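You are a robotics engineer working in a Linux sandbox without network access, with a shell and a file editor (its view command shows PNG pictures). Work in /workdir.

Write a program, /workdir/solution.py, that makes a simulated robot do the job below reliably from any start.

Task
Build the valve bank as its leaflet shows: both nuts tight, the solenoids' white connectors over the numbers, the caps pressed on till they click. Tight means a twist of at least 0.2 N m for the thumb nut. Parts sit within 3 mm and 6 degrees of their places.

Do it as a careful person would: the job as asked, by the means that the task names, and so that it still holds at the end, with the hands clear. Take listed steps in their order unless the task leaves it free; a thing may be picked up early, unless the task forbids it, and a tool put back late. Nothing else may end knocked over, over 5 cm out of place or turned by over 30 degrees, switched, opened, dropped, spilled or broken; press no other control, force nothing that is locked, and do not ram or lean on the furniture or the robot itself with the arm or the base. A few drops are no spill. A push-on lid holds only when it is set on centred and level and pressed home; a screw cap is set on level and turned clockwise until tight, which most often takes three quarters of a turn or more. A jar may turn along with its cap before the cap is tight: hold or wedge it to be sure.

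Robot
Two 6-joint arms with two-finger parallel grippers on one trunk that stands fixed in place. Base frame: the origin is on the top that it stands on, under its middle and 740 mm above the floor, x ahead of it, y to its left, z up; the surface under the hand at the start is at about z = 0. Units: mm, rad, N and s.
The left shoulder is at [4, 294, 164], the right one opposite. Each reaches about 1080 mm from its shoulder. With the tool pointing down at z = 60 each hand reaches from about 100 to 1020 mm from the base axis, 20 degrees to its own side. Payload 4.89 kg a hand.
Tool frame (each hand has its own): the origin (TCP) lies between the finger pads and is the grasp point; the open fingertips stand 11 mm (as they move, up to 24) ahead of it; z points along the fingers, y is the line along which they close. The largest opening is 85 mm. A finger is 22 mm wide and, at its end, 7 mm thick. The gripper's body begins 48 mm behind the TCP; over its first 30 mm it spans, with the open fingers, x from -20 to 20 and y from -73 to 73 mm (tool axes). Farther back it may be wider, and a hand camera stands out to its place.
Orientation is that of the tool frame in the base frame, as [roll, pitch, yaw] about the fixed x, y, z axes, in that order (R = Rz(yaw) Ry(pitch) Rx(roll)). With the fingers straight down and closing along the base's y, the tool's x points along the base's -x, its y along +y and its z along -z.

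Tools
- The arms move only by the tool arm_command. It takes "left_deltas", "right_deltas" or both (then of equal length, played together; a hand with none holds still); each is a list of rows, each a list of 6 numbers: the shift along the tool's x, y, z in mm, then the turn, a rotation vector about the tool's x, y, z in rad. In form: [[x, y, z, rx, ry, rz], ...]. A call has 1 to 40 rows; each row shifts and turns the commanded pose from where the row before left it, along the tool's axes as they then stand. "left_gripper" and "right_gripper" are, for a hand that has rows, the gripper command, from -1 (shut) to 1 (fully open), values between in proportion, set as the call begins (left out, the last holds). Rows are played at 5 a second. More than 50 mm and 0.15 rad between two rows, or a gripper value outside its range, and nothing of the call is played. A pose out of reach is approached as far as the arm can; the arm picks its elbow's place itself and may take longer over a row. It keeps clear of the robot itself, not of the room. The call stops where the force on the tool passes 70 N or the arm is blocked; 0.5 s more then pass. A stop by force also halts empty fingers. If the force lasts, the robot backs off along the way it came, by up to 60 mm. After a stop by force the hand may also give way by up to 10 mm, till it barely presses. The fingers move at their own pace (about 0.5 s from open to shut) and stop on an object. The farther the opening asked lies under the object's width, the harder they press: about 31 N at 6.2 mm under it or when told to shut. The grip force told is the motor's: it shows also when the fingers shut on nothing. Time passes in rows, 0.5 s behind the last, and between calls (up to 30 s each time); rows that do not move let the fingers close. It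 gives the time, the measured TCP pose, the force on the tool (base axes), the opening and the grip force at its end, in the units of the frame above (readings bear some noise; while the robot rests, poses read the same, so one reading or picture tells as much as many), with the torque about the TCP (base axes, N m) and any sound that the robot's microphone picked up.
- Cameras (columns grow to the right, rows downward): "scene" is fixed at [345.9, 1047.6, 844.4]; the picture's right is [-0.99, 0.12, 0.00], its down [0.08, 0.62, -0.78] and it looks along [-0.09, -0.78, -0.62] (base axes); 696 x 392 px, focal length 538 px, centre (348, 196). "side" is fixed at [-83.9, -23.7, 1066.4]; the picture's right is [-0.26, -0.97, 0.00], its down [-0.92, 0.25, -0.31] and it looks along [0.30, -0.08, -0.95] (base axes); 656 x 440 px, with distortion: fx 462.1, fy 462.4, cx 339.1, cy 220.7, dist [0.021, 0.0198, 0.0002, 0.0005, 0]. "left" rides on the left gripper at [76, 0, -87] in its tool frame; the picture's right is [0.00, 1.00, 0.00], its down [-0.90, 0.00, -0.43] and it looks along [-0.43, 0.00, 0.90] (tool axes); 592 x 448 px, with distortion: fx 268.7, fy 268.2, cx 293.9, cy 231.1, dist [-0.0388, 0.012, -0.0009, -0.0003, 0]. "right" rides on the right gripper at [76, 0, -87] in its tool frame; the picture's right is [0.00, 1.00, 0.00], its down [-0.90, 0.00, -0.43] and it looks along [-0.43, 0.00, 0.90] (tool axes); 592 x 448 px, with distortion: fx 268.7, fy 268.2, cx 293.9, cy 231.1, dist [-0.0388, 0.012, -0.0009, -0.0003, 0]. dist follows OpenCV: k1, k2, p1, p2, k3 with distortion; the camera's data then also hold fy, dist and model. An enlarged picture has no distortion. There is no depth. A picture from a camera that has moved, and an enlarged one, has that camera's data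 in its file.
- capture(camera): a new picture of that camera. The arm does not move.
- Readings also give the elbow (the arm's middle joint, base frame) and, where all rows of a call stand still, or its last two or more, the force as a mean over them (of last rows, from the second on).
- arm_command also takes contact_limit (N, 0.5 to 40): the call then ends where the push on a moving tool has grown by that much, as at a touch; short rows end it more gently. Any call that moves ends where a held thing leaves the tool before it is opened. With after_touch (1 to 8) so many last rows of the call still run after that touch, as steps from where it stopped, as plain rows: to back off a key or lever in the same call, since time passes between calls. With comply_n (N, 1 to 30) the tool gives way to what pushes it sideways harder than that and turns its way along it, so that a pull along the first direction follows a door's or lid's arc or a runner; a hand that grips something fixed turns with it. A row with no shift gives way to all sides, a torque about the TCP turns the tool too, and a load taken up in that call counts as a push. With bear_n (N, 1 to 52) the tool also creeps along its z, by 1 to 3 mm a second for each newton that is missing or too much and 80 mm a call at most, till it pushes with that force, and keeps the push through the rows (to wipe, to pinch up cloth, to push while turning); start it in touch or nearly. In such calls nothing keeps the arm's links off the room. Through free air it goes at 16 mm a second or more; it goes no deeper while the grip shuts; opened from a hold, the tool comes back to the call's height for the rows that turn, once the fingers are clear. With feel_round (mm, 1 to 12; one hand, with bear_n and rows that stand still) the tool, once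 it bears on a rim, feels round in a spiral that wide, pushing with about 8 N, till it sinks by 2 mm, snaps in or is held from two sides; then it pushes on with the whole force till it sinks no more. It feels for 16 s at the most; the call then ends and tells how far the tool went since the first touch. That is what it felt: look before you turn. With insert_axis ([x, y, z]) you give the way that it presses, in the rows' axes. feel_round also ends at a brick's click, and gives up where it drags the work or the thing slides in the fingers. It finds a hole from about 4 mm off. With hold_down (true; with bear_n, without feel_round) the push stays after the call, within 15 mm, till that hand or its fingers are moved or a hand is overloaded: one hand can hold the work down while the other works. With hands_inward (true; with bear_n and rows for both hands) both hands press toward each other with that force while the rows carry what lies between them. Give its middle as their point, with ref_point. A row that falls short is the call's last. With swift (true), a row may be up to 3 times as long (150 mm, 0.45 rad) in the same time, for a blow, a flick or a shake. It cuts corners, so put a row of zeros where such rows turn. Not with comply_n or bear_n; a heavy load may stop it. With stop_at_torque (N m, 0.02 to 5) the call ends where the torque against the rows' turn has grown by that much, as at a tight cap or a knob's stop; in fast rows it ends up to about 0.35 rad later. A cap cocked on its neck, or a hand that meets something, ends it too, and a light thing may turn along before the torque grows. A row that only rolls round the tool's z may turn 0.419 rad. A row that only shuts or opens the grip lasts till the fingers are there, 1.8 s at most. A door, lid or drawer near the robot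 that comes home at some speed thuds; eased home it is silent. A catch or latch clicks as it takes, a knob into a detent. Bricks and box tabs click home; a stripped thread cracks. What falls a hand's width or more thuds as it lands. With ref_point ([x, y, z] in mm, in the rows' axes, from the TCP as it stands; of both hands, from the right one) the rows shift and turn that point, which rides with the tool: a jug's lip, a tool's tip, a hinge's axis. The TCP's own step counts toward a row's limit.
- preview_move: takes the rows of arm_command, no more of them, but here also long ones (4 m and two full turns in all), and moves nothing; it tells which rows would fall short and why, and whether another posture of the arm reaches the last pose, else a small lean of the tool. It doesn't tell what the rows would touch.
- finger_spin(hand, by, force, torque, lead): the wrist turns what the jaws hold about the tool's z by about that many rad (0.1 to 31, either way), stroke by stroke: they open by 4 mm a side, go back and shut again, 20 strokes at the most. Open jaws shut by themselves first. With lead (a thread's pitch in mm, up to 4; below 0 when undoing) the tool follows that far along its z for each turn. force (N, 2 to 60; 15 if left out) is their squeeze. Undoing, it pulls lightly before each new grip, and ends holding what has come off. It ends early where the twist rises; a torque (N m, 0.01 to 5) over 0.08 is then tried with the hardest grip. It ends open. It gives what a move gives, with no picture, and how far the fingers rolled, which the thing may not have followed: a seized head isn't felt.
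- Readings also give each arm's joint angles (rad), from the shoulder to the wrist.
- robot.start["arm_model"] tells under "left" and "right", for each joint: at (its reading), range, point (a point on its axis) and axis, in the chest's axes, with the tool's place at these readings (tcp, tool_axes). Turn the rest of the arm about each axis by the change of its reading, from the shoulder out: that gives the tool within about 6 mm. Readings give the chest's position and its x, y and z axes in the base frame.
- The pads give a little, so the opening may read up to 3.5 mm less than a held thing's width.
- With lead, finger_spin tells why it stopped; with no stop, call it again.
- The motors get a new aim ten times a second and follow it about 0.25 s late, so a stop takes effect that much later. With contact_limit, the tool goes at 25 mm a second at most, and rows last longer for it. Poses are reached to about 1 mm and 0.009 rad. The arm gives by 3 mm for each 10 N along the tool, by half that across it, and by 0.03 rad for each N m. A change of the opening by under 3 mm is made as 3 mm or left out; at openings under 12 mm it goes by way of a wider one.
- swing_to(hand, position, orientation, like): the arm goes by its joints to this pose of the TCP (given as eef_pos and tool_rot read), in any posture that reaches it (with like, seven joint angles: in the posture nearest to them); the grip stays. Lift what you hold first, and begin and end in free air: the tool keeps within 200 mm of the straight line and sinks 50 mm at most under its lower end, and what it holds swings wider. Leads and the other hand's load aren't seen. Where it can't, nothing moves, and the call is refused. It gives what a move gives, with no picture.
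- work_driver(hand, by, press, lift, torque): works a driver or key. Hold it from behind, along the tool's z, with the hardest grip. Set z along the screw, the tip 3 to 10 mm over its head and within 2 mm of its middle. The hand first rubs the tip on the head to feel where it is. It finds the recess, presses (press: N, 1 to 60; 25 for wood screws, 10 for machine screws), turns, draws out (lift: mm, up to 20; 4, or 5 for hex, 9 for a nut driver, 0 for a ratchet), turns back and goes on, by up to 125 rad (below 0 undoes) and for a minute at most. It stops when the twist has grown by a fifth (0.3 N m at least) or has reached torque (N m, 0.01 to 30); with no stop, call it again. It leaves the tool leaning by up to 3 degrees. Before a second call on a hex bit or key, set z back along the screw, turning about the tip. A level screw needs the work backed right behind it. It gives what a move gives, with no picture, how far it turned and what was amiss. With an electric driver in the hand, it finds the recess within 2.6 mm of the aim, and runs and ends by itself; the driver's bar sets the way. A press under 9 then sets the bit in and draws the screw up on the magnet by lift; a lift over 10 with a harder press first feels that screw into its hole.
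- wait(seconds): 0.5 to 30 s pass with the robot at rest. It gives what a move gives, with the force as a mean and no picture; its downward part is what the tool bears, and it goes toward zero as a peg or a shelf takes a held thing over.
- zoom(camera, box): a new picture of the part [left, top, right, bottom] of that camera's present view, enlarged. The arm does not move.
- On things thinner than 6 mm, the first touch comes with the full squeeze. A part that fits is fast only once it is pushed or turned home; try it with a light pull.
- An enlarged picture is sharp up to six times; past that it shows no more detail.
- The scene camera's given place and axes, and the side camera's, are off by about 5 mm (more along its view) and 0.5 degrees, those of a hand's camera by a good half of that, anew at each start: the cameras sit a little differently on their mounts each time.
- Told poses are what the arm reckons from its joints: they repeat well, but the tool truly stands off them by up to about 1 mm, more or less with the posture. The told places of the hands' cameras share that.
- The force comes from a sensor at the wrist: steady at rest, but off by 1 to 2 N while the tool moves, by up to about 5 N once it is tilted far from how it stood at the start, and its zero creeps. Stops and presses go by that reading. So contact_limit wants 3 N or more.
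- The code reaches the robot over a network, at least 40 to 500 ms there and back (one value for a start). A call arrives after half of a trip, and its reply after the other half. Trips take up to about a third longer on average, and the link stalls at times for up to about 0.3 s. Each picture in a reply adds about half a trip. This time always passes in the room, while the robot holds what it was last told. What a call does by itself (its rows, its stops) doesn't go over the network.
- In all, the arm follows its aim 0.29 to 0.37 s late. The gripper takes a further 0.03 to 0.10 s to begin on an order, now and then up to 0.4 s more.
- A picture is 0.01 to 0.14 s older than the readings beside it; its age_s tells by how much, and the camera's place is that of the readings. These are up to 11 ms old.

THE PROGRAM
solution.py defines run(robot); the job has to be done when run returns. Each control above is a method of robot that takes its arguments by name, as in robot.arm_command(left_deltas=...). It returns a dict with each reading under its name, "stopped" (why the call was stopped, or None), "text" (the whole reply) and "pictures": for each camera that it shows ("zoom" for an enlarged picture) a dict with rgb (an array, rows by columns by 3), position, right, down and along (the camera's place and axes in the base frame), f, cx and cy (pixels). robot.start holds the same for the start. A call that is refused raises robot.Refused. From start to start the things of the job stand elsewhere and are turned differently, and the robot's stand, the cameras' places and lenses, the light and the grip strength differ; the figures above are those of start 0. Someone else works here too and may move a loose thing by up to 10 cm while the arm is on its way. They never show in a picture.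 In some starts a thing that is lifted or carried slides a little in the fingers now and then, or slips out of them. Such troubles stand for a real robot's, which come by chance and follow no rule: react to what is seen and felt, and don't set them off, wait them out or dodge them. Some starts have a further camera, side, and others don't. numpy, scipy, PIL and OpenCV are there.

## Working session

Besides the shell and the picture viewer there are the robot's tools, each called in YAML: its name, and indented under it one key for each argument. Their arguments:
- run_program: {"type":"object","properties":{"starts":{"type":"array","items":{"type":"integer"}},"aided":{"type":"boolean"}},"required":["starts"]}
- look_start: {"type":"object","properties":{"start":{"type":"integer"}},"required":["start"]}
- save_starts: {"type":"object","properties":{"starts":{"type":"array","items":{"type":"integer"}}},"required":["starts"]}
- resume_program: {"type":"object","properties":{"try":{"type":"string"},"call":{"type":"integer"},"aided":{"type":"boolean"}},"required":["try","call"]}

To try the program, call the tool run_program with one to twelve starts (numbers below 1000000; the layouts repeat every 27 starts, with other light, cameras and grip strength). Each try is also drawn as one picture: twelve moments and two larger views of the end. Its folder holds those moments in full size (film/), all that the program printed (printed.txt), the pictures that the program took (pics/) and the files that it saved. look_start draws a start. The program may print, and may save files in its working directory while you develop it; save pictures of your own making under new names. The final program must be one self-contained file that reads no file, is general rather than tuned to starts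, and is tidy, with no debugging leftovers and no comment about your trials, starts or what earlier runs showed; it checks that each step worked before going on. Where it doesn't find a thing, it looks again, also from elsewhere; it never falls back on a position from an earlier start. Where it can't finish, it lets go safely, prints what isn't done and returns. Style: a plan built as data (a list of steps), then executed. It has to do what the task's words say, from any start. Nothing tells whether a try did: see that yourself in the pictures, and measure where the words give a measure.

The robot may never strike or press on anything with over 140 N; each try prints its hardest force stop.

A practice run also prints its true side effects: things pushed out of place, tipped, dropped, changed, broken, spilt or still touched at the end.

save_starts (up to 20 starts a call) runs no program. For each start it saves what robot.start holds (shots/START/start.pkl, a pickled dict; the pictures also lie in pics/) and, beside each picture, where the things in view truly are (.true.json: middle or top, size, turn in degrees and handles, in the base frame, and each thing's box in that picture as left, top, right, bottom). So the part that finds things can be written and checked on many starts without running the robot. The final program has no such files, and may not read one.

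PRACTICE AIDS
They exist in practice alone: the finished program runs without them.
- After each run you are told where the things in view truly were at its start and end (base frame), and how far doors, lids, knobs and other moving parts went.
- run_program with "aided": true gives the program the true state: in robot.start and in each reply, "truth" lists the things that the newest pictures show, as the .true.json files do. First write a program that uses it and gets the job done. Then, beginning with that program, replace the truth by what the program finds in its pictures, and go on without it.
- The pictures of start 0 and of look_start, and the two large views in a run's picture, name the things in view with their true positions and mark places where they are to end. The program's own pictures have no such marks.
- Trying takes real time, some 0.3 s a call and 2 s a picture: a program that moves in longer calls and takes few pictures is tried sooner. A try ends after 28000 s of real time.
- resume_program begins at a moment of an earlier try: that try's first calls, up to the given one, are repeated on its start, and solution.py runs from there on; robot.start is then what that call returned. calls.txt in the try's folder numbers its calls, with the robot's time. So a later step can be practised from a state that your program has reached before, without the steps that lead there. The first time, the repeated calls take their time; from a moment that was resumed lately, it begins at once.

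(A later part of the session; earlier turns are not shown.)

```bash
cd /workdir; cat src/a_base.py src/b_shapes.py src/c_view.py
```

```text
"""Builds the valve bank of the leaflet with a two-armed robot.

The program surveys the bench with the hand cameras, reads the solenoids' order off
the leaflet, writes the job down as a list of steps and carries them out. Poses are
4x4 matrices in the base frame; units are mm, rad and N.
"""
import itertools
from collections import namedtuple
from dataclasses import dataclass, field

import cv2
import numpy as np
from scipy.spatial.transform import Rotation

PI = np.pi
UP = np.array([0.0, 0.0, 1.0])


class Trouble(Exception):
    """A move or a check went wrong; the step may be tried again."""


# ---------------------------------------------------------------- poses

def shift(x=0.0, y=0.0, z=0.0):
    pose = np.eye(4)
    pose[:3, 3] = x, y, z
    return pose


def turn(x=0.0, y=0.0, z=0.0):
    pose = np.eye(4)
    pose[:3, :3] = cv2.Rodrigues(np.array([x, y, z], float))[0]
    return pose


def twist(step):
    """The pose of a shift followed by a rotation vector."""
    return shift(*step[:3]) @ turn(*step[3:])


def untwist(pose):
    return np.r_[pose[:3, 3], Rotation.from_matrix(pose[:3, :3]).as_rotvec()]


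def inverse(pose):
    back = np.eye(4)
    back[:3, :3] = pose[:3, :3].T
    back[:3, 3] = -pose[:3, :3].T @ pose[:3, 3]
    return back


def apply(pose, points):
    return np.asarray(points, float) @ pose[:3, :3].T + pose[:3, 3]


def heading(pose):
    return np.arctan2(pose[1, 0], pose[0, 0])


def wrap(angle):
    return (angle + PI) % (2 * PI) - PI


def norm(vectors):
    return np.linalg.norm(vectors, axis=-1)


def hand_pose(position, yaw=0.0, lean=0.0):
    """Fingers down, the camera looking toward `yaw`; `lean` raises them that way."""
    return shift(*position) @ turn(z=yaw) @ turn(y=PI - lean)


# ---------------------------------------------------------------- shapes

Box = namedtuple('Box', 'low high colour')
Rod = namedtuple('Rod', 'radius bottom top colour x y', defaults=(0.0, 0.0))
Hole = namedtuple('Hole', 'radius z x y', defaults=(0.0, 0.0))


def box(length, width, bottom, top, colour, x=0.0, y=0.0):
    return Box(np.array([x - length / 2, y - width / 2, bottom]),
               np.array([x + length / 2, y + width / 2, top]), colour)


def ring(radius, z, x, y, count):
    """Points on a level circle, and its tangents there."""
    angle = np.arange(count) * 2 * PI / count
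    c, s = np.cos(angle), np.sin(angle)
    return np.c_[x + radius * c, y + radius * s, np.full(count, z)], np.c_[-s, c, 0 * c]


def line(start, end, spacing):
    """Points on a straight edge, its corners left out, and its direction there."""
    start, end = np.asarray(start, float), np.asarray(end, float)
    length = norm(end - start)
    count = max(2, int(length / spacing))
    share = (np.arange(count)[:, None] + 1) / (count + 1)
    return start + share * (end - start), np.tile((end - start) / length, (count, 1))


def hull_points(solid):
    if isinstance(solid, Box):
        return np.array(list(itertools.product(*zip(solid.low, solid.high))))
    return np.vstack([ring(solid.radius, z, solid.x, solid.y, 16)[0]
                      for z in (solid.bottom, solid.top)])


def blocks(solid, points, eye):
    """Which of the points the solid hides from the eye."""
    skin = 0.25
    way = eye - points
    way = np.where(np.abs(way) < 1e-9, 1e-9, way)
    if isinstance(solid, Box):
        a, b = (solid.low + skin - points) / way, (solid.high - skin - points) / way
        enter, leave = np.minimum(a, b).max(1), np.maximum(a, b).min(1)
    else:
        a = (solid.bottom + skin - points[:, 2]) / way[:, 2]
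        b = (solid.top - skin - points[:, 2]) / way[:, 2]
        out, flat = points[:, :2] - [solid.x, solid.y], way[:, :2]
        square = (flat ** 2).sum(1)
        middle = -(out * flat).sum(1) / square
        spread = middle ** 2 - ((out ** 2).sum(1) - (solid.radius - skin) ** 2) / square
        half = np.where(spread > 0, np.sqrt(np.abs(spread)), -1.0)
        enter = np.maximum(np.minimum(a, b), middle - half)
        leave = np.minimum(np.maximum(a, b), middle + half)
    return (enter < leave) & (leave > 0) & (enter < 1)


def solid_gap(solid, points):
    """How far the points lie outside the solid; below zero inside it."""
    if isinstance(solid, Box):
        over = np.maximum(solid.low - points, points - solid.high)
    else:
        z = points[..., 2]
        over = np.stack([norm(points[..., :2] - [solid.x, solid.y]) - solid.radius,
                         np.maximum(solid.bottom - z, z - solid.top)], -1)
    return norm(np.maximum(over, 0)) + np.minimum(over.max(-1), 0)


class Shape:
    """Boxes and upright rods, with the mouths of their holes, in a frame of their own."""

    def __init__(self, solids, holes=(), spacing=2.0):
        self.solids, self.holes, self.spacing = list(solids), list(holes), spacing
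        self.hulls = [hull_points(solid) for solid in self.solids]
        self.corners = np.vstack(self.hulls)
        self.middle = (self.corners.min(0) + self.corners.max(0)) / 2
        self.radius = norm(self.corners - self.middle).max()
        pieces = [self._circle(hole.radius, hole.z, hole) for hole in self.holes]
        for solid, corners in zip(self.solids, self.hulls):
            if isinstance(solid, Rod):
                pieces += [self._circle(solid.radius, z, solid) for z in (solid.bottom, solid.top)]
            else:
                pieces += [line(a, b, spacing) for a, b in itertools.combinations(corners, 2)
                           if (a != b).sum() == 1]
        self.creases = pieces

    def _circle(self, radius, z, where):
        return ring(radius, z, where.x, where.y, int(max(24, 2 * PI * radius / self.spacing)))

    def gap(self, points):
        return np.min([solid_gap(solid, points) for solid in self.solids], axis=0)

    def hides(self, points, eye):
        return np.any([blocks(solid, points, eye) for solid in self.solids], axis=0)

    def edges(self, eye):
        """The creases and outlines that are seen from the eye: points and tangents."""
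        pieces = list(self.creases)
        for rod in self.solids:
            if isinstance(rod, Rod):
                out = eye[:2] - [rod.x, rod.y]
                if norm(out) > rod.radius * 1.5:
                    for sign in (-1, 1):
                        angle = np.arctan2(out[1], out[0]) + sign * np.arccos(rod.radius / norm(out))
                        x, y = rod.x + rod.radius * np.cos(angle), rod.y + rod.radius * np.sin(angle)
                        pieces.append(line([x, y, rod.bottom], [x, y, rod.top], self.spacing))
        points, tangents = (np.vstack(part) for part in zip(*pieces))
        seen = ~self.hides(points, eye)
        return points[seen], tangents[seen]


# ---------------------------------------------------------------- pictures

class View:
    """A picture with its camera. `mount` is the camera's true pose in its told one."""

    def __init__(self, picture, mount=None):
        self.rgb = np.ascontiguousarray(picture['rgb'][..., :3])
        self.told = shift(*picture['position'])
        axes = np.array([picture['right'], picture['down'], picture['along']], float).T
        self.told[:3, :3] = Rotation.from_matrix(axes).as_matrix()
        self.pose = self.told if mount is None else self.told @ mount
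        self.focal = np.array([picture['f'], picture.get('fy', picture['f'])], float)
        self.centre = np.array([picture['cx'], picture['cy']], float) - 0.5
        self.lens = np.array(picture.get('dist', np.zeros(5)), float)
        self.size = np.array(self.rgb.shape[1::-1])
        self.smooth = cv2.GaussianBlur(self.rgb.astype(np.float32), (0, 0), 0.8)
        self.screens = []

    @property
    def eye(self):
        return self.pose[:3, 3]

    def pixels(self, points):
        """Where points of the camera's frame show; far outside if they are not ahead."""
        ahead = points[..., 2] > 5
        depth = np.where(ahead, points[..., 2], 1.0)
        x, y = points[..., 0] / depth, points[..., 1] / depth
        k1, k2, p1, p2, k3 = self.lens
        r2 = x * x + y * y
        gain = 1 + r2 * (k1 + r2 * (k2 + r2 * k3))
        bent = np.stack([x * gain + 2 * p1 * x * y + p2 * (r2 + 2 * x * x),
                         y * gain + p1 * (r2 + 2 * y * y) + 2 * p2 * x * y], -1)
        return np.where((ahead & (r2 < 4))[..., None], bent * self.focal + self.centre, -1e4)

    def project(self, points):
        return self.pixels(apply(inverse(self.pose), points))

    def inside(self, pixels, border=2):
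        return ((pixels >= border) & (pixels < self.size - 1 - border)).all(-1)

    def screened(self, points):
        """Which points lie behind the things that are known to stand in the way."""
        hidden = np.zeros(len(points), bool)
        for shape, pose in self.screens:
            back = inverse(pose)
            hidden |= shape.hides(apply(back, points), apply(back, self.eye))
        return hidden

    def on_level(self, pixel, z):
        """Where the ray through a pixel meets the level plane at height z."""
        flat = (np.asarray(pixel, float) - self.centre) / self.focal
        flat = cv2.undistortPoints(flat.reshape(1, 1, 2), np.eye(3), self.lens).ravel()
        ray = self.pose[:3, :3] @ np.r_[flat, 1.0]
        return self.eye + ray * (z - self.eye[2]) / min(ray[2], -1e-6)

    def scale(self, point):
        """Pixels to the mm at a point."""
        return self.focal[0] / max(apply(inverse(self.pose), point)[2], 5.0)

    def sample(self, pixels, image=None):
        pixels = pixels.astype(np.float32)
        return cv2.remap(self.smooth if image is None else image, pixels[..., 0], pixels[..., 1],
                         cv2.INTER_LINEAR, borderMode=cv2.BORDER_REPLICATE)


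def outline(view, shape, placed):
    """The visible edges of a shape at `placed` (camera frame): points, pixels, normals."""
    points, tangents = shape.edges(inverse(placed)[:3, 3])
    pixels = view.pixels(apply(placed, points))
    along = view.pixels(apply(placed, points + 0.1 * tangents)) - pixels
    keep = view.inside(pixels) & ~view.screened(apply(view.pose @ placed, points))
    normals = along[:, ::-1] * [1, -1] / (norm(along)[:, None] + 1e-9)
    return points[keep], pixels[keep], normals[keep]


def nearest_edges(view, pixels, normals, reach):
    """How far along its normal each pixel has an edge of the picture, and how strong."""
    count = int(np.ceil(reach)) + 2
    steps = np.arange(-count, count + 1.0)
    across = pixels[:, None] + steps[None, :, None] * normals[:, None]
    along = normals[:, None, ::-1] * [1.5, -1.5]
    profile = np.sqrt(sum(view.sample(across + k * along) for k in (-1, 0, 1)) / 3 + 8)
    slope = norm(profile[:, 2:] - profile[:, :-2])
    before, here, after = slope[:, :-2], slope[:, 1:-1], slope[:, 2:]
    steps = steps[2:-2]
    merit = np.where((here >= before) & (here > after), np.sqrt(here), 0)
    merit = merit * np.exp(-(steps / reach) ** 2)
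    best = np.arange(len(pixels)), merit.argmax(1)
    bend = np.minimum(before[best] - 2 * here[best] + after[best], -1e-6)
    fine = np.clip(0.5 * (before[best] - after[best]) / bend, -0.5, 0.5)
    return steps[best[1]] + fine, np.where(merit[best] > 0, here[best], 0)


Fit = namedtuple('Fit', 'values support count')
EDGE_CONTRAST = 0.3


def fit_edges(views, shape, place, spreads, reaches):
    """Fits a shape's edges to pictures.

    `place(values, view)` gives the shape's pose in a view's camera frame. The values begin
    at zero and are expected within `spreads`. Edges are sought within each of `reaches`
    (mm) in turn. The support is the share of the visible edges that the pictures show.
    """
    spreads = np.asarray(spreads, float)
    values, support, count = np.zeros(len(spreads)), 0.0, 0
    for reach in reaches:
        slopes, gaps, strengths, tolerances = [], [], [], []
        for view in views:
            placed = place(values, view)
            points, pixels, normals = outline(view, shape, placed)
            if len(points) < 8:
                continue
            scale = view.focal[0] / apply(placed, points)[:, 2].mean()
            span = max(reach * scale, 2.0)
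            gap, strength = nearest_edges(view, pixels, normals, span)
            nudged = [view.pixels(apply(place(values + nudge, view), points))
                      for nudge in np.diag(spreads * 1e-3)]
            slopes.append(np.stack([((n - pixels) * normals).sum(1) * 1e3 for n in nudged], 1))
            gaps.append(gap)
            strengths.append(strength)
            tolerances.append(np.full(len(gap), span / 4))
        if not gaps:
            return Fit(values, 0.0, 0)
        slope, gap, strength, tolerance = map(np.concatenate, (slopes, gaps, strengths, tolerances))
        trust = np.clip(strength / EDGE_CONTRAST - 0.7, 0, 2) / tolerance ** 2 / 8
        step = np.zeros(len(spreads))
        for _ in range(6):
            weight = trust / (1 + ((gap - slope @ step) / tolerance) ** 2)
            step = np.linalg.solve(slope.T * weight @ slope + np.eye(len(step)),
                                   slope.T @ (weight * gap) - values / spreads)
        values = values + step * spreads
        close = np.abs(gap - slope @ step) < 2 * tolerance
        support, count = np.mean(close & (strength > EDGE_CONTRAST)), len(gap)
    return Fit(values, support, count)
```

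```bash
cd /workdir; cat src/d_kin.py src/e_room.py src/f_arm.py src/g_things.py
```

```text
# ---------------------------------------------------------------- the robot's build

SIDES = {'left': 1, 'right': -1}
SHOULDER_HEIGHT, SHOULDER_OFFSET, ELBOW_OFFSET, WRIST_OFFSET = 164.0, 138.0, 131.0, 127.0
UPPER_ARM, FOREARM, WRIST_LINK, HAND_LENGTH = 425.0, 392.0, 100.0, 242.0
JOINT_LOW = np.array([-2.9, -1.6, 0.15, -1.1, 0.3, -3.0])
JOINT_HIGH = np.array([2.9, 1.9, 2.82, 4.7, 2.84, 3.0])
FULL_OPENING = 85.0


def arm_foot(side):
    return np.array([60.0, 420.0 * side, 0.0])


def tip_ahead(opening):
    """How far the fingertips stand ahead of the TCP: they swing on links."""
    link = 57.15
    return 24.3 - link + np.sqrt(link ** 2 - (opening / 2 - 6) ** 2)


def forward(side, joints):
    """For rows of joint angles: the tool's poses, and the links as (start, end, radius)."""
    q = np.atleast_2d(joints).T[..., None]
    out = np.hstack([np.cos(q[0]), -side * np.sin(q[0]), 0 * q[0]])
    inner = side * np.cross(out, UP)
    foot = arm_foot(side) + 0 * out
    shoulder = foot + SHOULDER_HEIGHT * UP + SHOULDER_OFFSET * inner
    upper = np.sin(q[1]) * out + np.cos(q[1]) * UP
    elbow = shoulder + UPPER_ARM * upper - ELBOW_OFFSET * inner
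    wrist = elbow + FOREARM * (np.sin(q[1] + q[2]) * out + np.cos(q[1] + q[2]) * UP)
    pitch = q[1] + q[2] - q[3]
    link = np.cos(pitch) * out - np.sin(pitch) * UP
    knee = wrist + WRIST_OFFSET * inner
    centre = knee + WRIST_LINK * link
    z = np.cos(q[4]) * inner - np.sin(q[4]) * (np.sin(pitch) * out + np.cos(pitch) * UP)
    x = side * np.sin(q[5]) * np.cross(z, link) - np.cos(q[5]) * link
    poses = np.tile(np.eye(4), (len(out), 1, 1))
    poses[:, :3] = np.stack([x, np.cross(z, x), z, centre + HAND_LENGTH * z], -1)
    links = [(foot, foot + 183 * UP, 60), (shoulder - 100 * inner, shoulder + 20 * inner, 60),
             (shoulder, shoulder + 400 * upper, 50), (elbow + 20 * inner, elbow + 140 * inner, 55),
             (elbow, wrist, 38), (wrist - 20 * inner, knee, 40),
             (knee - 10 * link, centre + 10 * link, 40), (centre - 20 * z, centre + 105 * z, 40)]
    return poses, links


def solve_joints(side, pose):
    """The joint angles for a tool pose, elbow up; None where there are none."""
    z = pose[:3, 2]
    centre = pose[:3, 3] - HAND_LENGTH * z - arm_foot(side)
    offset = SHOULDER_OFFSET - ELBOW_OFFSET + WRIST_OFFSET
    distance = norm(centre[:2])
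    if distance < offset + 20:
        return None
    bearing = np.arctan2(centre[1], centre[0]) + side * np.arcsin(offset / distance)
    out = np.array([np.cos(bearing), np.sin(bearing), 0.0])
    inner = side * np.array([out[1], -out[0], 0.0])
    pitch = np.arctan2(-z @ out, -z[2])
    reach = centre @ out - WRIST_LINK * np.cos(pitch)
    rise = centre[2] - SHOULDER_HEIGHT + WRIST_LINK * np.sin(pitch)
    cosine = (reach ** 2 + rise ** 2 - UPPER_ARM ** 2 - FOREARM ** 2) / (2 * UPPER_ARM * FOREARM)
    if abs(cosine) > 1:
        return None
    elbow = np.arccos(cosine)
    lift = np.arctan2(reach, rise) - np.arctan2(FOREARM * np.sin(elbow), UPPER_ARM + FOREARM * cosine)
    link = np.cos(pitch) * out - np.sin(pitch) * UP
    roll = np.arctan2(side * pose[:3, 0] @ np.cross(z, link), -pose[:3, 0] @ link)
    joints = np.array([wrap(-side * bearing), lift, elbow, lift + elbow - pitch,
                       np.arccos(np.clip(inner @ z, -1, 1)), roll])
    return joints if ((JOINT_LOW < joints) & (joints < JOINT_HIGH)).all() else None


def finger_balls(opening):
    """Balls (x, y, z, radius) that cover the fingers and their links, in the tool's frame."""
    tip, half = tip_ahead(opening), opening / 2
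    knuckle = np.array([0, half + 19, tip - 51, 13])
    crank = np.array([0, 51 + opening / 10, -62 - opening / 4, 13])
    one = [[x, half + 4, tip - 4, 4.5] for x in (-7, 0, 7)]
    one += [[x, half + 6, tip - back, 6.5] for x in (-5, 5) for back in (12, 22, 32)]
    one += [[x, half + 6, tip - 45, 10] for x in (-5, 5)]
    one += [knuckle + share * (crank - knuckle) for share in (0, 1 / 3, 2 / 3, 1)]
    return np.vstack([one, np.array(one) * [1, -1, 1, 1]])


HAND_BALLS = np.array(
    [[0, y, z, 21] for y in (-17, 17) for z in (-68, -88)]
    + [[*point, 14] for point in ring(25, -112, 0, 0, 8)[0]]
    + [[-44, y, z, 14] for y in (-6, 6) for z in (-93, -109)]
    + [[81, 0, -98, 20], [55, 0, -114, 9]], float)



# ---------------------------------------------------------------- clearance and routes

MAST_POLE = (np.array([[0.0, 0.0, 106.0]]), np.array([[-165.0, 0.0, 850.0]]), 20)
MAST_FOOT = Shape([Rod(55, 0, 40, 'black'), Rod(45, 40, 90, 'black'),
                   box(185, 50, 90, 106, 'black', x=-17.5)])
PARKED = np.array([1.75, -0.1, 0.4, 0.3, PI / 2, 0.0])
# The distances (mm) that the robot's controller keeps between its own links.
OWN_MARGINS, OTHER_POST_MARGIN, OTHER_ARM_MARGIN = (42, 30, 42), 18, 45
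POLE_MARGINS = {'arm': 24, 'wrist': 10, 'hand': 10, 'fingers': 10, 'load': 10}
WALL_MARGIN = 15


def capsule_gap(points, capsule):
    start, end, radius = capsule
    start, span = start[:, None], (end - start)[:, None]
    share = np.clip(((points - start) * span).sum(-1) / (span * span).sum(-1), 0, 1)
    return norm(points - start - share[..., None] * span) - radius


def capsule_balls(capsules):
    centres, radii = [], []
    for start, end, radius in capsules:
        share = np.linspace(0, 1, int(norm(end[0] - start[0]) / 30) + 2)
        centres.append(start[:, None] + share[None, :, None] * (end - start)[:, None])
        radii.append(np.full(len(share), radius))
    return np.hstack(centres), np.concatenate(radii)


def riding_balls(poses, balls):
    return balls[:, :3] @ poses[:, :3, :3].transpose(0, 2, 1) + poses[:, None, :3, 3], balls[:, 3]


def arm_capsules(side, joints):
    """An arm at rest as capsules, the last one round its whole hand."""
    poses, links = forward(side, joints)
    tool, along = poses[:, :3, 3], poses[:, :3, 2]
    return links + [(tool - 100 * along, tool - 60 * along, 100)]


def shape_gap(centres, shape, pose):
    """The distance of points from a shape; infinite for those that are far from it."""
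    gap = np.full(centres.shape[:-1], np.inf)
    near = norm(centres - apply(pose, shape.middle)) < shape.radius + 120
    if near.any():
        gap[near] = shape.gap(apply(inverse(pose), centres[near]))
    return gap


@dataclass
class Room:
    """What one arm has to keep clear of, with its fingers at `opening` and holding `load`."""
    side: int
    other: np.ndarray
    things: list
    bounds: np.ndarray
    opening: float
    load: np.ndarray = None
    floor: float = 0.0
    finger_margin: float = 1.5
    body_margin: float = 7.0

    def gaps(self, joints):
        """The room (mm) left beyond each margin: a row for each pair that might meet."""
        poses, links = forward(self.side, joints)
        groups = {'arm': capsule_balls(links[1:5]), 'wrist': capsule_balls(links[5:]),
                  'hand': riding_balls(poses, HAND_BALLS),
                  'fingers': riding_balls(poses, finger_balls(self.opening))}
        if self.load is not None:
            groups['load'] = riding_balls(poses, np.c_[self.load, np.zeros(len(self.load))])
        post, *others = arm_capsules(-self.side, self.other)
        gaps = []
        for name, (centres, radii) in groups.items():
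            guards = [(post, OTHER_POST_MARGIN), (MAST_POLE, POLE_MARGINS[name])]
            guards += [(capsule, OTHER_ARM_MARGIN) for capsule in others]
            guards += zip(links, OWN_MARGINS) if name != 'arm' else []
            fine = name in ('fingers', 'load')
            margin = self.finger_margin if fine else self.body_margin
            each = [capsule_gap(centres, capsule) - kept for capsule, kept in guards]
            each += [shape_gap(centres, *thing) - margin
                     for thing in self.things + [(MAST_FOOT, np.eye(4))]]
            for axis in (0, 1):
                each += [centres[..., axis] - self.bounds[0, axis] - WALL_MARGIN,
                         self.bounds[1, axis] - centres[..., axis] - WALL_MARGIN]
            each.append(centres[..., 2] - (self.floor if fine else margin))
            gaps.append((np.array(each) - radii).min(-1))
        return np.vstack(gaps)

    def rate(self, poses):
        """For each tool pose its least gap; far below zero if it is out of reach."""
        solved = [solve_joints(self.side, pose) for pose in poses]
        reached = np.array([joints is not None for joints in solved])
        rates = np.full(len(solved), -1e3)
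        if reached.any():
            rates[reached] = self.gaps([joints for joints in solved if joints is not None]).min(0)
        return rates

    def routes(self, start, goal):
        """Yields clear routes, each a list of joint angles, the plainest first.

        A gap that is too small at an end of the route may stay as small on the way.
        """
        least = np.minimum(self.gaps([start, goal]).min(1, keepdims=True) - 2, 0)

        def is_clear(a, b):
            path = np.linspace(a, b, int(np.abs(b - a).max() / 0.03) + 2)
            return all((self.gaps(part) >= least).all() for part in (path[::6], path))

        def raised(joints, height):
            return solve_joints(self.side, shift(z=height) @ forward(self.side, joints)[0][0])

        def detours():
            yield []
            for height in (30, 80, 160, 280):
                yield [raised((start + goal) / 2, height)]
                yield [raised(start, height), raised(goal, height)]
            chance = np.random.default_rng(0)
            for attempt in range(400):
                vias = np.linspace(start, goal, 3 + attempt % 2)[1:-1]
                stray = chance.normal(size=vias.shape) * [0.4, 0.4, 0.5, 0, 0, 0.6]
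                stray[:, 3] = stray[:, 1] + stray[:, 2]
                yield list(np.clip(vias + stray * min(0.4 + attempt / 60, 1.5), JOINT_LOW, JOINT_HIGH))

        for vias in detours():
            route = [start, *vias, goal]
            if all(via is not None for via in vias) and all(map(is_clear, route, route[1:])):
                yield route


# ---------------------------------------------------------------- one arm

ROW_SHIFT, ROW_TURN, ROWS_A_SECOND, ROWS_A_CALL = 49.0, 0.148, 5, 40
CAMERA_IN_TOOL = np.array([[0, -0.903, -0.43, 76], [1, 0, 0, 0], [0, -0.43, 0.903, -87], [0, 0, 0, 1]])


def rows_through(poses):
    return np.array([untwist(inverse(a) @ b) for a, b in zip(poses, poses[1:])])


def hand_shape(opening):
    """Boxes round the gripper, in the tool's frame: what it hides from its camera."""
    tip, half = tip_ahead(opening), opening / 2
    solids = [box(46, 150, -110, -46, 'black')]
    for side in (-1, 1):
        solids += [box(24, 11, tip - 40, tip + 1, 'black', y=side * (half + 4.5)),
                   box(24, 18, tip - 46, tip - 16, 'black', y=side * (half + 9)),
                   box(40, 60, -50, tip - 36, 'black', y=side * (half + 28))]
    return Shape(solids, spacing=100)


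class Arm:
    """One arm with its gripper and camera. `aim` follows the commanded pose."""

    def __init__(self, robot, name):
        self.robot, self.name, self.side = robot, name, SIDES[name]
        self.readings = robot.start
        self.aim = self.pose
        self.mount = np.eye(4)
        self.calibrated = False

    def reading(self, key):
        return self.readings[f'{self.name}_{key}']

    @property
    def pose(self):
        pose = shift(*self.reading('eef_pos'))
        pose[:3, :3] = Rotation.from_euler('xyz', self.reading('tool_rot')).as_matrix()
        return pose

    @property
    def joints(self):
        return np.delete(self.reading('joint angles'), 2)

    @property
    def opening(self):
        return self.reading('width')

    @property
    def push(self):
        """The force with which something below bears against the tool."""
        return self.reading('wrist_force')[2]

    def play(self, rows, opening=None, **options):
        """Plays rows; returns why they were stopped, or None."""
        options[f'{self.name}_deltas'] = np.asarray(rows, float).tolist()
        if opening is not None:
            options[f'{self.name}_gripper'] = float(np.clip(2 * opening / FULL_OPENING - 1, -1, 1))
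        self.readings = self.robot.arm_command(**options)
        for row in rows:
            self.aim = self.aim @ twist(row)
        off = untwist(inverse(self.aim) @ self.pose)
        if self.readings['stopped'] or norm(off[:3]) > 2.5 or norm(off[3:]) > 0.025:
            self.aim = self.pose
        return self.readings['stopped']

    def follow(self, rows, goal, opening=None):
        """Plays rows through free air, and checks that the tool arrives."""
        for first in range(0, len(rows), ROWS_A_CALL):
            stopped = self.play(rows[first:first + ROWS_A_CALL], opening)
            if stopped:
                raise Trouble(f'the {self.name} arm was stopped: {stopped}')
        off = untwist(inverse(goal) @ self.pose)
        if norm(off[:3]) > 7 or norm(off[3:]) > 0.05:
            raise Trouble(f'the {self.name} arm fell {norm(off[:3]):.0f} mm short')

    def rows_to(self, goal, speed):
        step = untwist(inverse(self.aim) @ goal)
        longest = min(speed / ROWS_A_SECOND, ROW_SHIFT)
        count = int(max(norm(step[:3]) / longest, norm(step[3:]) / ROW_TURN)) + 1
        return rows_through([self.aim @ twist(step * k / count) for k in range(count + 1)])

    def glide(self, goal, speed=200, opening=None):
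        """Goes straight to a pose through free air."""
        self.follow(self.rows_to(goal, speed), goal, opening)

    def probe(self, goal, force, speed=25, opening=None):
        """Goes straight toward a pose, gently; returns whether it met something."""
        rows = self.rows_to(goal, speed)
        for first in range(0, len(rows), ROWS_A_CALL):
            stopped = self.play(rows[first:first + ROWS_A_CALL], opening, contact_limit=force)
            if stopped and 'as much as was asked' not in stopped:
                raise Trouble(f'the {self.name} arm was stopped: {stopped}')
            if stopped:
                return True
        return False

    def settle(self, goal, within=0.35, turn_within=0.012, tries=4):
        """Takes out what is left between the measured pose and the goal, across and in turn."""
        for _ in range(tries):
            off = untwist(inverse(self.pose) @ goal)
            if norm(off[:2]) < within and abs(off[5]) < turn_within:
                return
            self.glide(self.aim @ twist(0.6 * off))

    def grip(self, opening):
        self.play([np.zeros(6)], opening)

    def accepts(self, poses):
        """Whether the robot's own check lets the tool pass through these poses."""
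        chosen = np.unique(np.linspace(0, len(poses) - 1, ROWS_A_CALL).round().astype(int))
        rows = rows_through([self.aim] + [poses[index] for index in chosen])
        try:
            reply = self.robot.preview_move(**{f'{self.name}_deltas': rows.tolist()})
        except self.robot.Refused:
            return True
        return 'fall short' not in reply['text']

    def poses_between(self, start, goal):
        """Tool poses a row apart, on the way on which all joints turn evenly."""
        for count in itertools.count(1):
            poses = forward(self.side, np.linspace(start, goal, count + 1))[0]
            rows = rows_through(poses)
            if norm(rows[:, :3]).max() < ROW_SHIFT - 5 and norm(rows[:, 3:]).max() < ROW_TURN - 0.015:
                return list(poses[1:])

    def travel(self, goal, room, opening=None):
        """Goes to a pose by a route that is clear in the room."""
        joints = solve_joints(self.side, goal)
        if joints is None:
            raise Trouble(f'a pose is out of the {self.name} arm\'s reach')
        for route in itertools.islice(room.routes(self.joints, joints), 4):
            legs = [self.poses_between(a, b) for a, b in zip(route, route[1:])]
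            if self.accepts(sum(legs, [])):
                for poses in legs:
                    rows = np.vstack([self.rows_to(poses[0], np.inf), *rows_through(poses)])
                    self.follow(rows, poses[-1], opening)
                return
        raise Trouble(f'the {self.name} arm finds no clear route')

    def look(self, points=None):
        """A picture of the hand's camera; enlarged round the points, if any are given."""
        if points is None:
            picture = self.robot.capture(camera=self.name)['pictures'][self.name]
        else:
            wide = View(self.robot.start['pictures'][self.name])
            wide.pose = self.pose @ CAMERA_IN_TOOL
            pixels = wide.project(points)
            low, high = pixels.min(0), pixels.max(0)
            half = wide.size / 2 * np.clip(((high - low) / wide.size).max(), 0.2, 1)
            middle = np.clip((low + high) / 2, half, wide.size - half)
            part = np.r_[middle - half, middle + half].round().astype(int).tolist()
            picture = self.robot.zoom(camera=self.name, box=part)['pictures']['zoom']
        view = View(picture, self.mount)
        view.screens.append((hand_shape(self.opening), self.pose))
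        return view


# ---------------------------------------------------------------- the things of the job

STATIONS, STUDS = (-52.0, 0.0, 52.0), (-100.0, 100.0)
DECK, FLANGE_TOP, BAR_TOP = 45.0, 49.0, 57.0

# The manifold's x runs from station 1 to station 3; its numbers and ports are on its -y side.
MANIFOLD = Shape([box(290, 90, 0, 5, 'black'), box(236, 56, 5, DECK, 'steel')],
                 [Hole(10.4, DECK - 1, x) for x in STATIONS], spacing=4)
CARTRIDGE = Shape([Rod(10, 0, 23, 'brass'), Rod(14, 23, 27, 'brass'),
                   Rod(6, 27, 66, 'steel'), Rod(4, 66, 77, 'steel')])
BAR = Shape([box(232, 36, 0, 8, 'blue')],
            [Hole(6.4, 8, x) for x in STATIONS] + [Hole(4.2, 8, x) for x in STUDS], spacing=3)
NUT = Shape([Rod(7, 0, 6, 'brass'), Rod(12.3, 6, 18, 'brass')], [Hole(4.25, 18)])
CAP = Shape([Rod(9.5, 0, 14.5, 'yellow')])


def solenoid_shape(colour):
    return Shape([box(30, 34, 0, 32, colour), box(20, 12, 6, 25, 'white', y=-23)], [Hole(6.5, 32)])
```

```bash
cd /workdir; cat dev/env.py dev/t1.py dev/world.py dev/cam.py dev/truth.py dev/mont.py tmp/feas.py solution.py; ls runs; ls runs/019_start8 runs/019_start8/pics; ls shots/8 shots/8/pics
```

```text
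import sys,glob,json,os
sys.path.insert(0,'/workdir/dev')
from cam import load,rect
from mont import mont
from truth import truth
for f in sorted(glob.glob('/workdir/src/*.py')):
    exec(compile(open(f).read(),f,'exec'))
def draw(view,items,k=2,img=None):
    im=cv2.resize(view.rgb,None,fx=k,fy=k,interpolation=cv2.INTER_CUBIC) if img is None else img
    for shape,pose in items:
        _,px,n=outline(view,shape,inverse(view.pose)@pose)
        for p in px: cv2.circle(im,tuple(np.round(((p+.5)*k-.5)*8).astype(int)),6,(255,0,255),-1,cv2.LINE_AA,3)
    return im
exec(open('/workdir/dev/env.py').read())
np.set_printoptions(suppress=True,precision=3,linewidth=200)
def rep(a,tag,goal=None):
    L=a.readings; h=a.name
    extra={k:v for k,v in L.items() if not k.startswith(('left','right','chest','text','pictures','truth','stopped','arm_model')) and k!='t'}
    e='' if goal is None else 'err '+str((a.pose[:3,3]-goal[:3,3]).round(1))+str(untwist(inverse(goal)@a.pose)[3:].round(3))
    print(tag,L[h+'_eef_pos'],e,'F',L[h+'_wrist_force'],'T',L[h+'_ft_torque'],'w',L[h+'_width'],L[h+'_grip_force'],(L['stopped'] or '')[:120],extra or '','t',L['t'])
M0=np.load('/workdir/tmp/M0.npy')
LEAF=(Shape([box(300,1400,0,270,'w')]),shift(390+150,0,0))
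BOUNDS=np.array([[-330,-640],[650,800.]])
def room(a,b,floor=90,load=None): return Room(a.side,b.joints,[(Shape([box(300,1400,0,270,'w')]),shift(430+150,0,0))],BOUNDS,85,load,floor)
def park(a,b): 
    a.travel(forward(a.side,PARKED)[0][0],Room(a.side,b.joints,[],BOUNDS,85,None,100))
def calibrate(a,b,M):
    V=[]
    for yaw,h in((-1.3,170),(0,140),(1.3,170)):
        G=hand_pose([M[0,3],M[1,3],45+h],yaw+(.6 if a.side<0 else -.6)); a.travel(G,room(a,b),85); V.append(a.look())
    pl=lambda v,view: inverse(view.told@twist(v[4:]))@M@twist([v[0],v[1],v[2],0,0,v[3]])
    f=fit_edges(V,MANIFOLD,pl,[10,10,.01,.1,3,3,3,.01,.01,.01],[6,4,3,2,1.5,1,.7,.7]); v=f.values
    a.mount=twist(v[4:]); M=M@twist([v[0],v[1],v[2],0,0,v[3]]); print('cal',f,M[:3,3],heading(M)); return M
def flat(view,shape,T0,sp=(3,3,.3,.05),reaches=(3,2,1.5,1,.7,.7)):
    f=fit_edges([view],shape,lambda v,w:inverse(w.pose)@T0@twist([v[0],v[1],v[2],0,0,v[3]]),sp,reaches); v=f.values
    print('  fit',v,round(f.support,2),f.count); return T0@twist([v[0],v[1],v[2],0,0,v[3]])
def pick(a,b,shape,T,tipz,width,yaw):
    grip=hand_pose([0,0,tipz+tip_ahead(width)],yaw)
    a.travel(shift(z=110)@T@grip,room(a,b),width+18); v=a.look(); T=flat(v,shape,T,(4,4,.1,.05),(5,3,2,1.5,1,1))
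    G=T@grip; a.glide(shift(z=40)@G); a.settle(shift(z=40)@G,.6); a.probe(shift(z=-40)@a.aim,8); rep(a,'at grasp',G); a.grip(0); rep(a,'shut')
    held=inverse(a.pose)@T; a.glide(shift(z=110)@a.aim); return held
def hover(a,b,shape,held,M,place,up,w=None):
    a.travel(shift(z=100-place[2,3]+10)@M@place@inverse(held),room(a,b)); a.glide(shift(z=up)@M@place@inverse(held))
    v=a.look(); P=flat(v,shape,a.pose@held,(2,2,.1,.03),(2,1.5,1,.7,.7)); held=inverse(a.pose)@P; print('held',untwist(held@turn(y=PI))[:3])
    v.screens.append((shape,P)); M=flat(v,MANIFOLD,M,(2,2,.3,.01)); return held,M

def truths(robot,a,word):
    t=robot.capture(camera=a.name)['truth']
    t=t['things'] if isinstance(t,dict) else t
    print('     ',[(x['centre'],x['yaw'],x['tilt']) for x in t if word in x['name']])
def relay(a,b,shape,T,tipz,width,yaw,lean,xy):
    grip=shift(z=tipz+8+abs(lean)*4)@hand_pose([0,0,0],yaw,lean)@shift(z=8-tip_ahead(width))
    a.travel(T@grip@shift(z=-110),room(a,b),width+16); v=a.look(); T=flat(v,shape,T,(4,4,.1,.05),(5,3,2,1.5,1,1))
    G=T@grip; a.glide(G@shift(z=-40)); a.settle(G@shift(z=-40),.6); a.probe(a.aim@shift(z=40),8); rep(a,'at grasp',G); a.grip(0); rep(a,'shut')
    held=inverse(a.pose)@T; a.glide(a.aim@shift(z=-110)); P=T.copy(); P[:2,3]=xy
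    a.travel(shift(z=100)@P@inverse(held),room(a,b)); a.glide(shift(z=12)@P@inverse(held)); a.probe(shift(z=-16)@a.aim,4,15); rep(a,'put',P@inverse(held))
    a.grip(width+16); a.glide(a.aim@shift(z=-110)); return P
exec(open('/workdir/dev/env.py').read())
np.set_printoptions(suppress=True,precision=2,linewidth=200)
SOL=solenoid_shape('red')
def layout(i):
    T=truth(i)
    for j in (i+27,):
        if j<40: 
            have={(t['name'],tuple(t['centre'])) for t in T}; T+=[t for t in truth(j) if (t['name'],tuple(t['centre'])) not in have]
    parts=[];fixed=[]
    for t in T:
        c=np.array(t['centre']); P=shift(c[0],c[1],0)@turn(z=np.radians(t['yaw'])); n=t['name']
        if n=='valve cartridge': parts.append(('cartridge',CARTRIDGE,P,t['tilt']))
        elif n=='clamp bar': parts.append(('bar',BAR,P@shift(z=14),0))
        elif n=='thumb nut': parts.append(('nut',NUT,P,0))
        elif n=='solenoid cap': parts.append(('cap',CAP,P,0))
        elif 'solenoid' in n: parts.append((n.split()[0],SOL,P@shift(y=6),0))
        elif 'leaflet' in n: L=c; Lp=P
        elif 'rack' in n: fixed.append((Shape([box(170,48,0,20,'t')]),P))
    fx=469 if L[0]>500 else 419; cy=round((L[1]+3)/50)*50
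    fixed.append((Shape([box(420,200,0,328,'w',y=100)]),Lp@shift(y=-96.5)@turn(x=-np.arctan2(193,265))))
    fixed.append((Shape([box(260,1400,0,140,'t')]),shift(fx+130,cy,0)))
    M=shift(fx-215,cy,0)@turn(z=-PI/2)
    return parts,fixed,M,np.array([[-330,cy-600],[L[0]+100,900]])
import json,numpy as np,cv2
from PIL import Image
def load(path):
    c=json.load(open(path[:-4]+'.json')); c['rgb']=np.array(Image.open(path).convert('RGB')); return c
def proj(c,P):
    P=np.asarray(P,float); M=np.array([c['right'],c['down'],c['along']],float)
    q=(P-np.array(c['position']))@M.T
    x=q[...,0]/q[...,2]; y=q[...,1]/q[...,2]
    if 'dist' in c:
        k1,k2,p1,p2,k3=c['dist']; r2=x*x+y*y; k=1+r2*(k1+r2*(k2+r2*k3))
        x,y=x*k+2*p1*x*y+p2*(r2+2*x*x), y*k+p1*(r2+2*y*y)+2*p2*x*y
    return np.stack([c['f']*x+c['cx'],c.get('fy',c['f'])*y+c['cy']],-1)
def rect(c,o,u,v,ur,vr,s=3,grid=10,gain=1.0):
    a=np.arange(ur[0],ur[1],1/s); b=np.arange(vr[1],vr[0],-1/s)
    A,B=np.meshgrid(a,b); P=np.array(o,float)+A[...,None]*np.array(u,float)+B[...,None]*np.array(v,float)
    uv=proj(c,P).astype(np.float32)-0.5
    im=cv2.remap(c['rgb'],uv[...,0],uv[...,1],cv2.INTER_CUBIC)
    if gain!=1: im=(255*(im/255.)**(1/gain)).astype(np.uint8)
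    if grid:
        ov=im.copy()
        for x in range(int(np.ceil(ur[0]/grid))*grid,ur[1],grid):
            X=int(round((x-ur[0])*s)); cv2.line(ov,(X,0),(X,im.shape[0]),(255,0,0),1)
        for y in range(int(np.ceil(vr[0]/grid))*grid,vr[1],grid):
            Y=int(round((vr[1]-y)*s)); cv2.line(ov,(0,Y),(im.shape[1],Y),(255,0,0),1)
        im=cv2.addWeighted(im,.75,ov,.25,0)
        for x in range(int(np.ceil(ur[0]/grid/2))*grid*2,ur[1],grid*2):
            cv2.putText(im,str(x),(int((x-ur[0])*s)-8,12),0,.35,(255,255,0))
        for y in range(int(np.ceil(vr[0]/grid/2))*grid*2,vr[1],grid*2):
            cv2.putText(im,str(y),(0,int((vr[1]-y)*s)+3),0,.35,(255,255,0))
    return im
import json,glob
def truth(i):
    out=[];seen=set()
    for f in sorted(glob.glob(f'/workdir/shots/{i}/pics/*.true.json')):
        for t in json.load(open(f))['things']:
            k=(t['name'],tuple(t['centre']))
            if k not in seen: seen.add(k); out.append(t)
    return out
import sys
from PIL import Image, ImageDraw
def mont(files,out,cols=2,w=None,labels=None):
    ims=[Image.open(f).convert('RGB') if isinstance(f,str) else Image.fromarray(f) for f in files]
    if w: ims=[i.resize((w,int(i.height*w/i.width)),Image.LANCZOS) for i in ims]
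    W=max(i.width for i in ims);H=max(i.height for i in ims)
    rows=(len(ims)+cols-1)//cols
    o=Image.new('RGB',(W*cols,H*rows))
    d=ImageDraw.Draw(o)
    for k,i in enumerate(ims):
        o.paste(i,((k%cols)*W,(k//cols)*H))
        l=labels[k] if labels else (files[k].replace('runs/','').replace('shots/','').replace('/pics','') if isinstance(files[k],str) else str(k))
        d.text(((k%cols)*W+2,(k//cols)*H+2),l,fill=(255,0,255))
    o.save(out)
if __name__=='__main__':
    mont(sys.argv[4:],sys.argv[1],int(sys.argv[2]),int(sys.argv[3]))
exec(open('/workdir/dev/world.py').read())
G={'cartridge':(29.5,12),'bar':(-1.5,36),'nut':(6.5,24.6),'cap':(4,19),'red':(10,30),'black':(10,30),'green':(10,30)}
for i in range(27):
    parts,fixed,M,B=layout(i); out=[]
    for k,(n,sh,P,tilt) in enumerate(parts):
        things=fixed+[(MANIFOLD,M)]+[(s,p) for j,(_,s,p,_) in enumerate(parts) if j!=k]
        tz,w=G[n]; yaws=np.arange(24)*PI/12 if n in('cartridge','nut','cap') else ([0,PI] if n=='bar' else [PI/2,-PI/2])
        res={}
        for lean in (0,.35,-.35,.7,-.7):
            for side in (1,-1):
                R=Room(side,PARKED,things,B,w+14)
                ps=[P@shift(z=tz+8+abs(lean)*4)@hand_pose([0,0,0],y,lean)@shift(z=8-tip_ahead(w)) for y in yaws]
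                r=np.minimum(R.rate(ps),R.rate([shift(z=100)@p for p in ps]))
                res[abs(lean),side]=res.get((abs(lean),side),0)+(r>0).sum()
            if res[0,1]+res[0,-1]: break
        if not res[0,1]+res[0,-1]: out.append(f'{n}{P[:2,3]} '+str({k:int(v) for k,v in res.items() if v}))
    st=[]
    for x in (-100,100):
        st.append([int((Room(side,PARKED,fixed,B,36).rate([M@hand_pose([x,0,88],y) for y in np.arange(24)*PI/12])>0).sum()) for side in (1,-1)])
    print(i,len(parts),st,out)
exec(open('/workdir/dev/t1.py').read())
import time,pickle
def run(robot):
    t0=time.time()
    l=Arm(robot,'left'); r=Arm(robot,'right'); B=np.array([[-330,-545],[620,800.]])
    for a in (l,r):
        print(a.pose[:3,3],a.joints)
        if a.pose[2,3]<340: a.glide(shift(z=340-a.pose[2,3])@a.aim)
    r.travel(forward(-1,PARKED)[0][0],Room(-1,l.joints,[],B,85,None,300))
    R=Room(1,r.joints,[],B,85,None,300); R.bounds=np.array([[-330,-545],[660,800.]])
    for p,yaw,lean in (((215,230,430),0,0),((215,-20,430),0,0),((215,-270,430),0,0),((300,-50,330),0,.3)):
        l.travel(hand_pose(p,yaw,lean),R); l.look()
    R.floor=150
    for p,yaw in (((240,-50,215),-1.9),((240,-50,185),-.6),((240,-50,215),.7)):
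        l.travel(hand_pose(p,yaw),R); l.look()
    print(time.time()-t0,l.readings['t'],time.time())
003_start0
004_start0
005_start0
006_start0
007_start0
008_start0
009_start0
010_start0
011_start0
012_start0
013_start0
014_start0
015_start0
016_start0
017_start0
018_start0
019_start10
019_start12
019_start14
019_start15
019_start19
019_start2
019_start21
019_start23
019_start24
019_start3
019_start5
019_start8
runs/019_start8:
calls.txt
film
film.png
pics
printed.txt
solution.py

runs/019_start8/pics:
000_left.json
000_left.png
000_right.json
000_right.png
000_scene.json
000_scene.png
000_side.json
000_side.png
008_left.json
008_left.png
012_left.json
012_left.png
015_left.json
015_left.png
019_left.json
019_left.png
022_left.json
022_left.png
026_left.json
026_left.png
029_left.json
029_left.png
shots/8:
pics
start.pkl

shots/8/pics:
000_left.json
000_left.png
000_left.true.json
000_right.json
000_right.png
000_right.true.json
000_scene.json
000_scene.png
000_scene.true.json
000_side.json
000_side.png
000_side.true.json
```

```bash
cd /workdir; python3 dev/mont.py tmp/a.png 3 1776 runs/019_start8/pics/*.png 2>&1 | tail -1; ls runs/019_start8/pics/*.png
```

```text
runs/019_start8/pics/000_left.png
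runs/019_start8/pics/000_right.png
runs/019_start8/pics/000_scene.png
runs/019_start8/pics/000_side.png
runs/019_start8/pics/008_left.png
runs/019_start8/pics/012_left.png
runs/019_start8/pics/015_left.png
runs/019_start8/pics/019_left.png
runs/019_start8/pics/022_left.png
runs/019_start8/pics/026_left.png
runs/019_start8/pics/029_left.png
```

```bash
cd /workdir; python3 dev/mont.py tmp/a.png 3 592 runs/019_start8/pics/0[0-9][1-9]_left.png runs/019_start8/pics/000_scene.png runs/019_start8/pics/000_side.png; python3 -c "
from PIL import Image; print(Image.open('tmp/a.png').size)"
```

```text
(1776, 1344)
```

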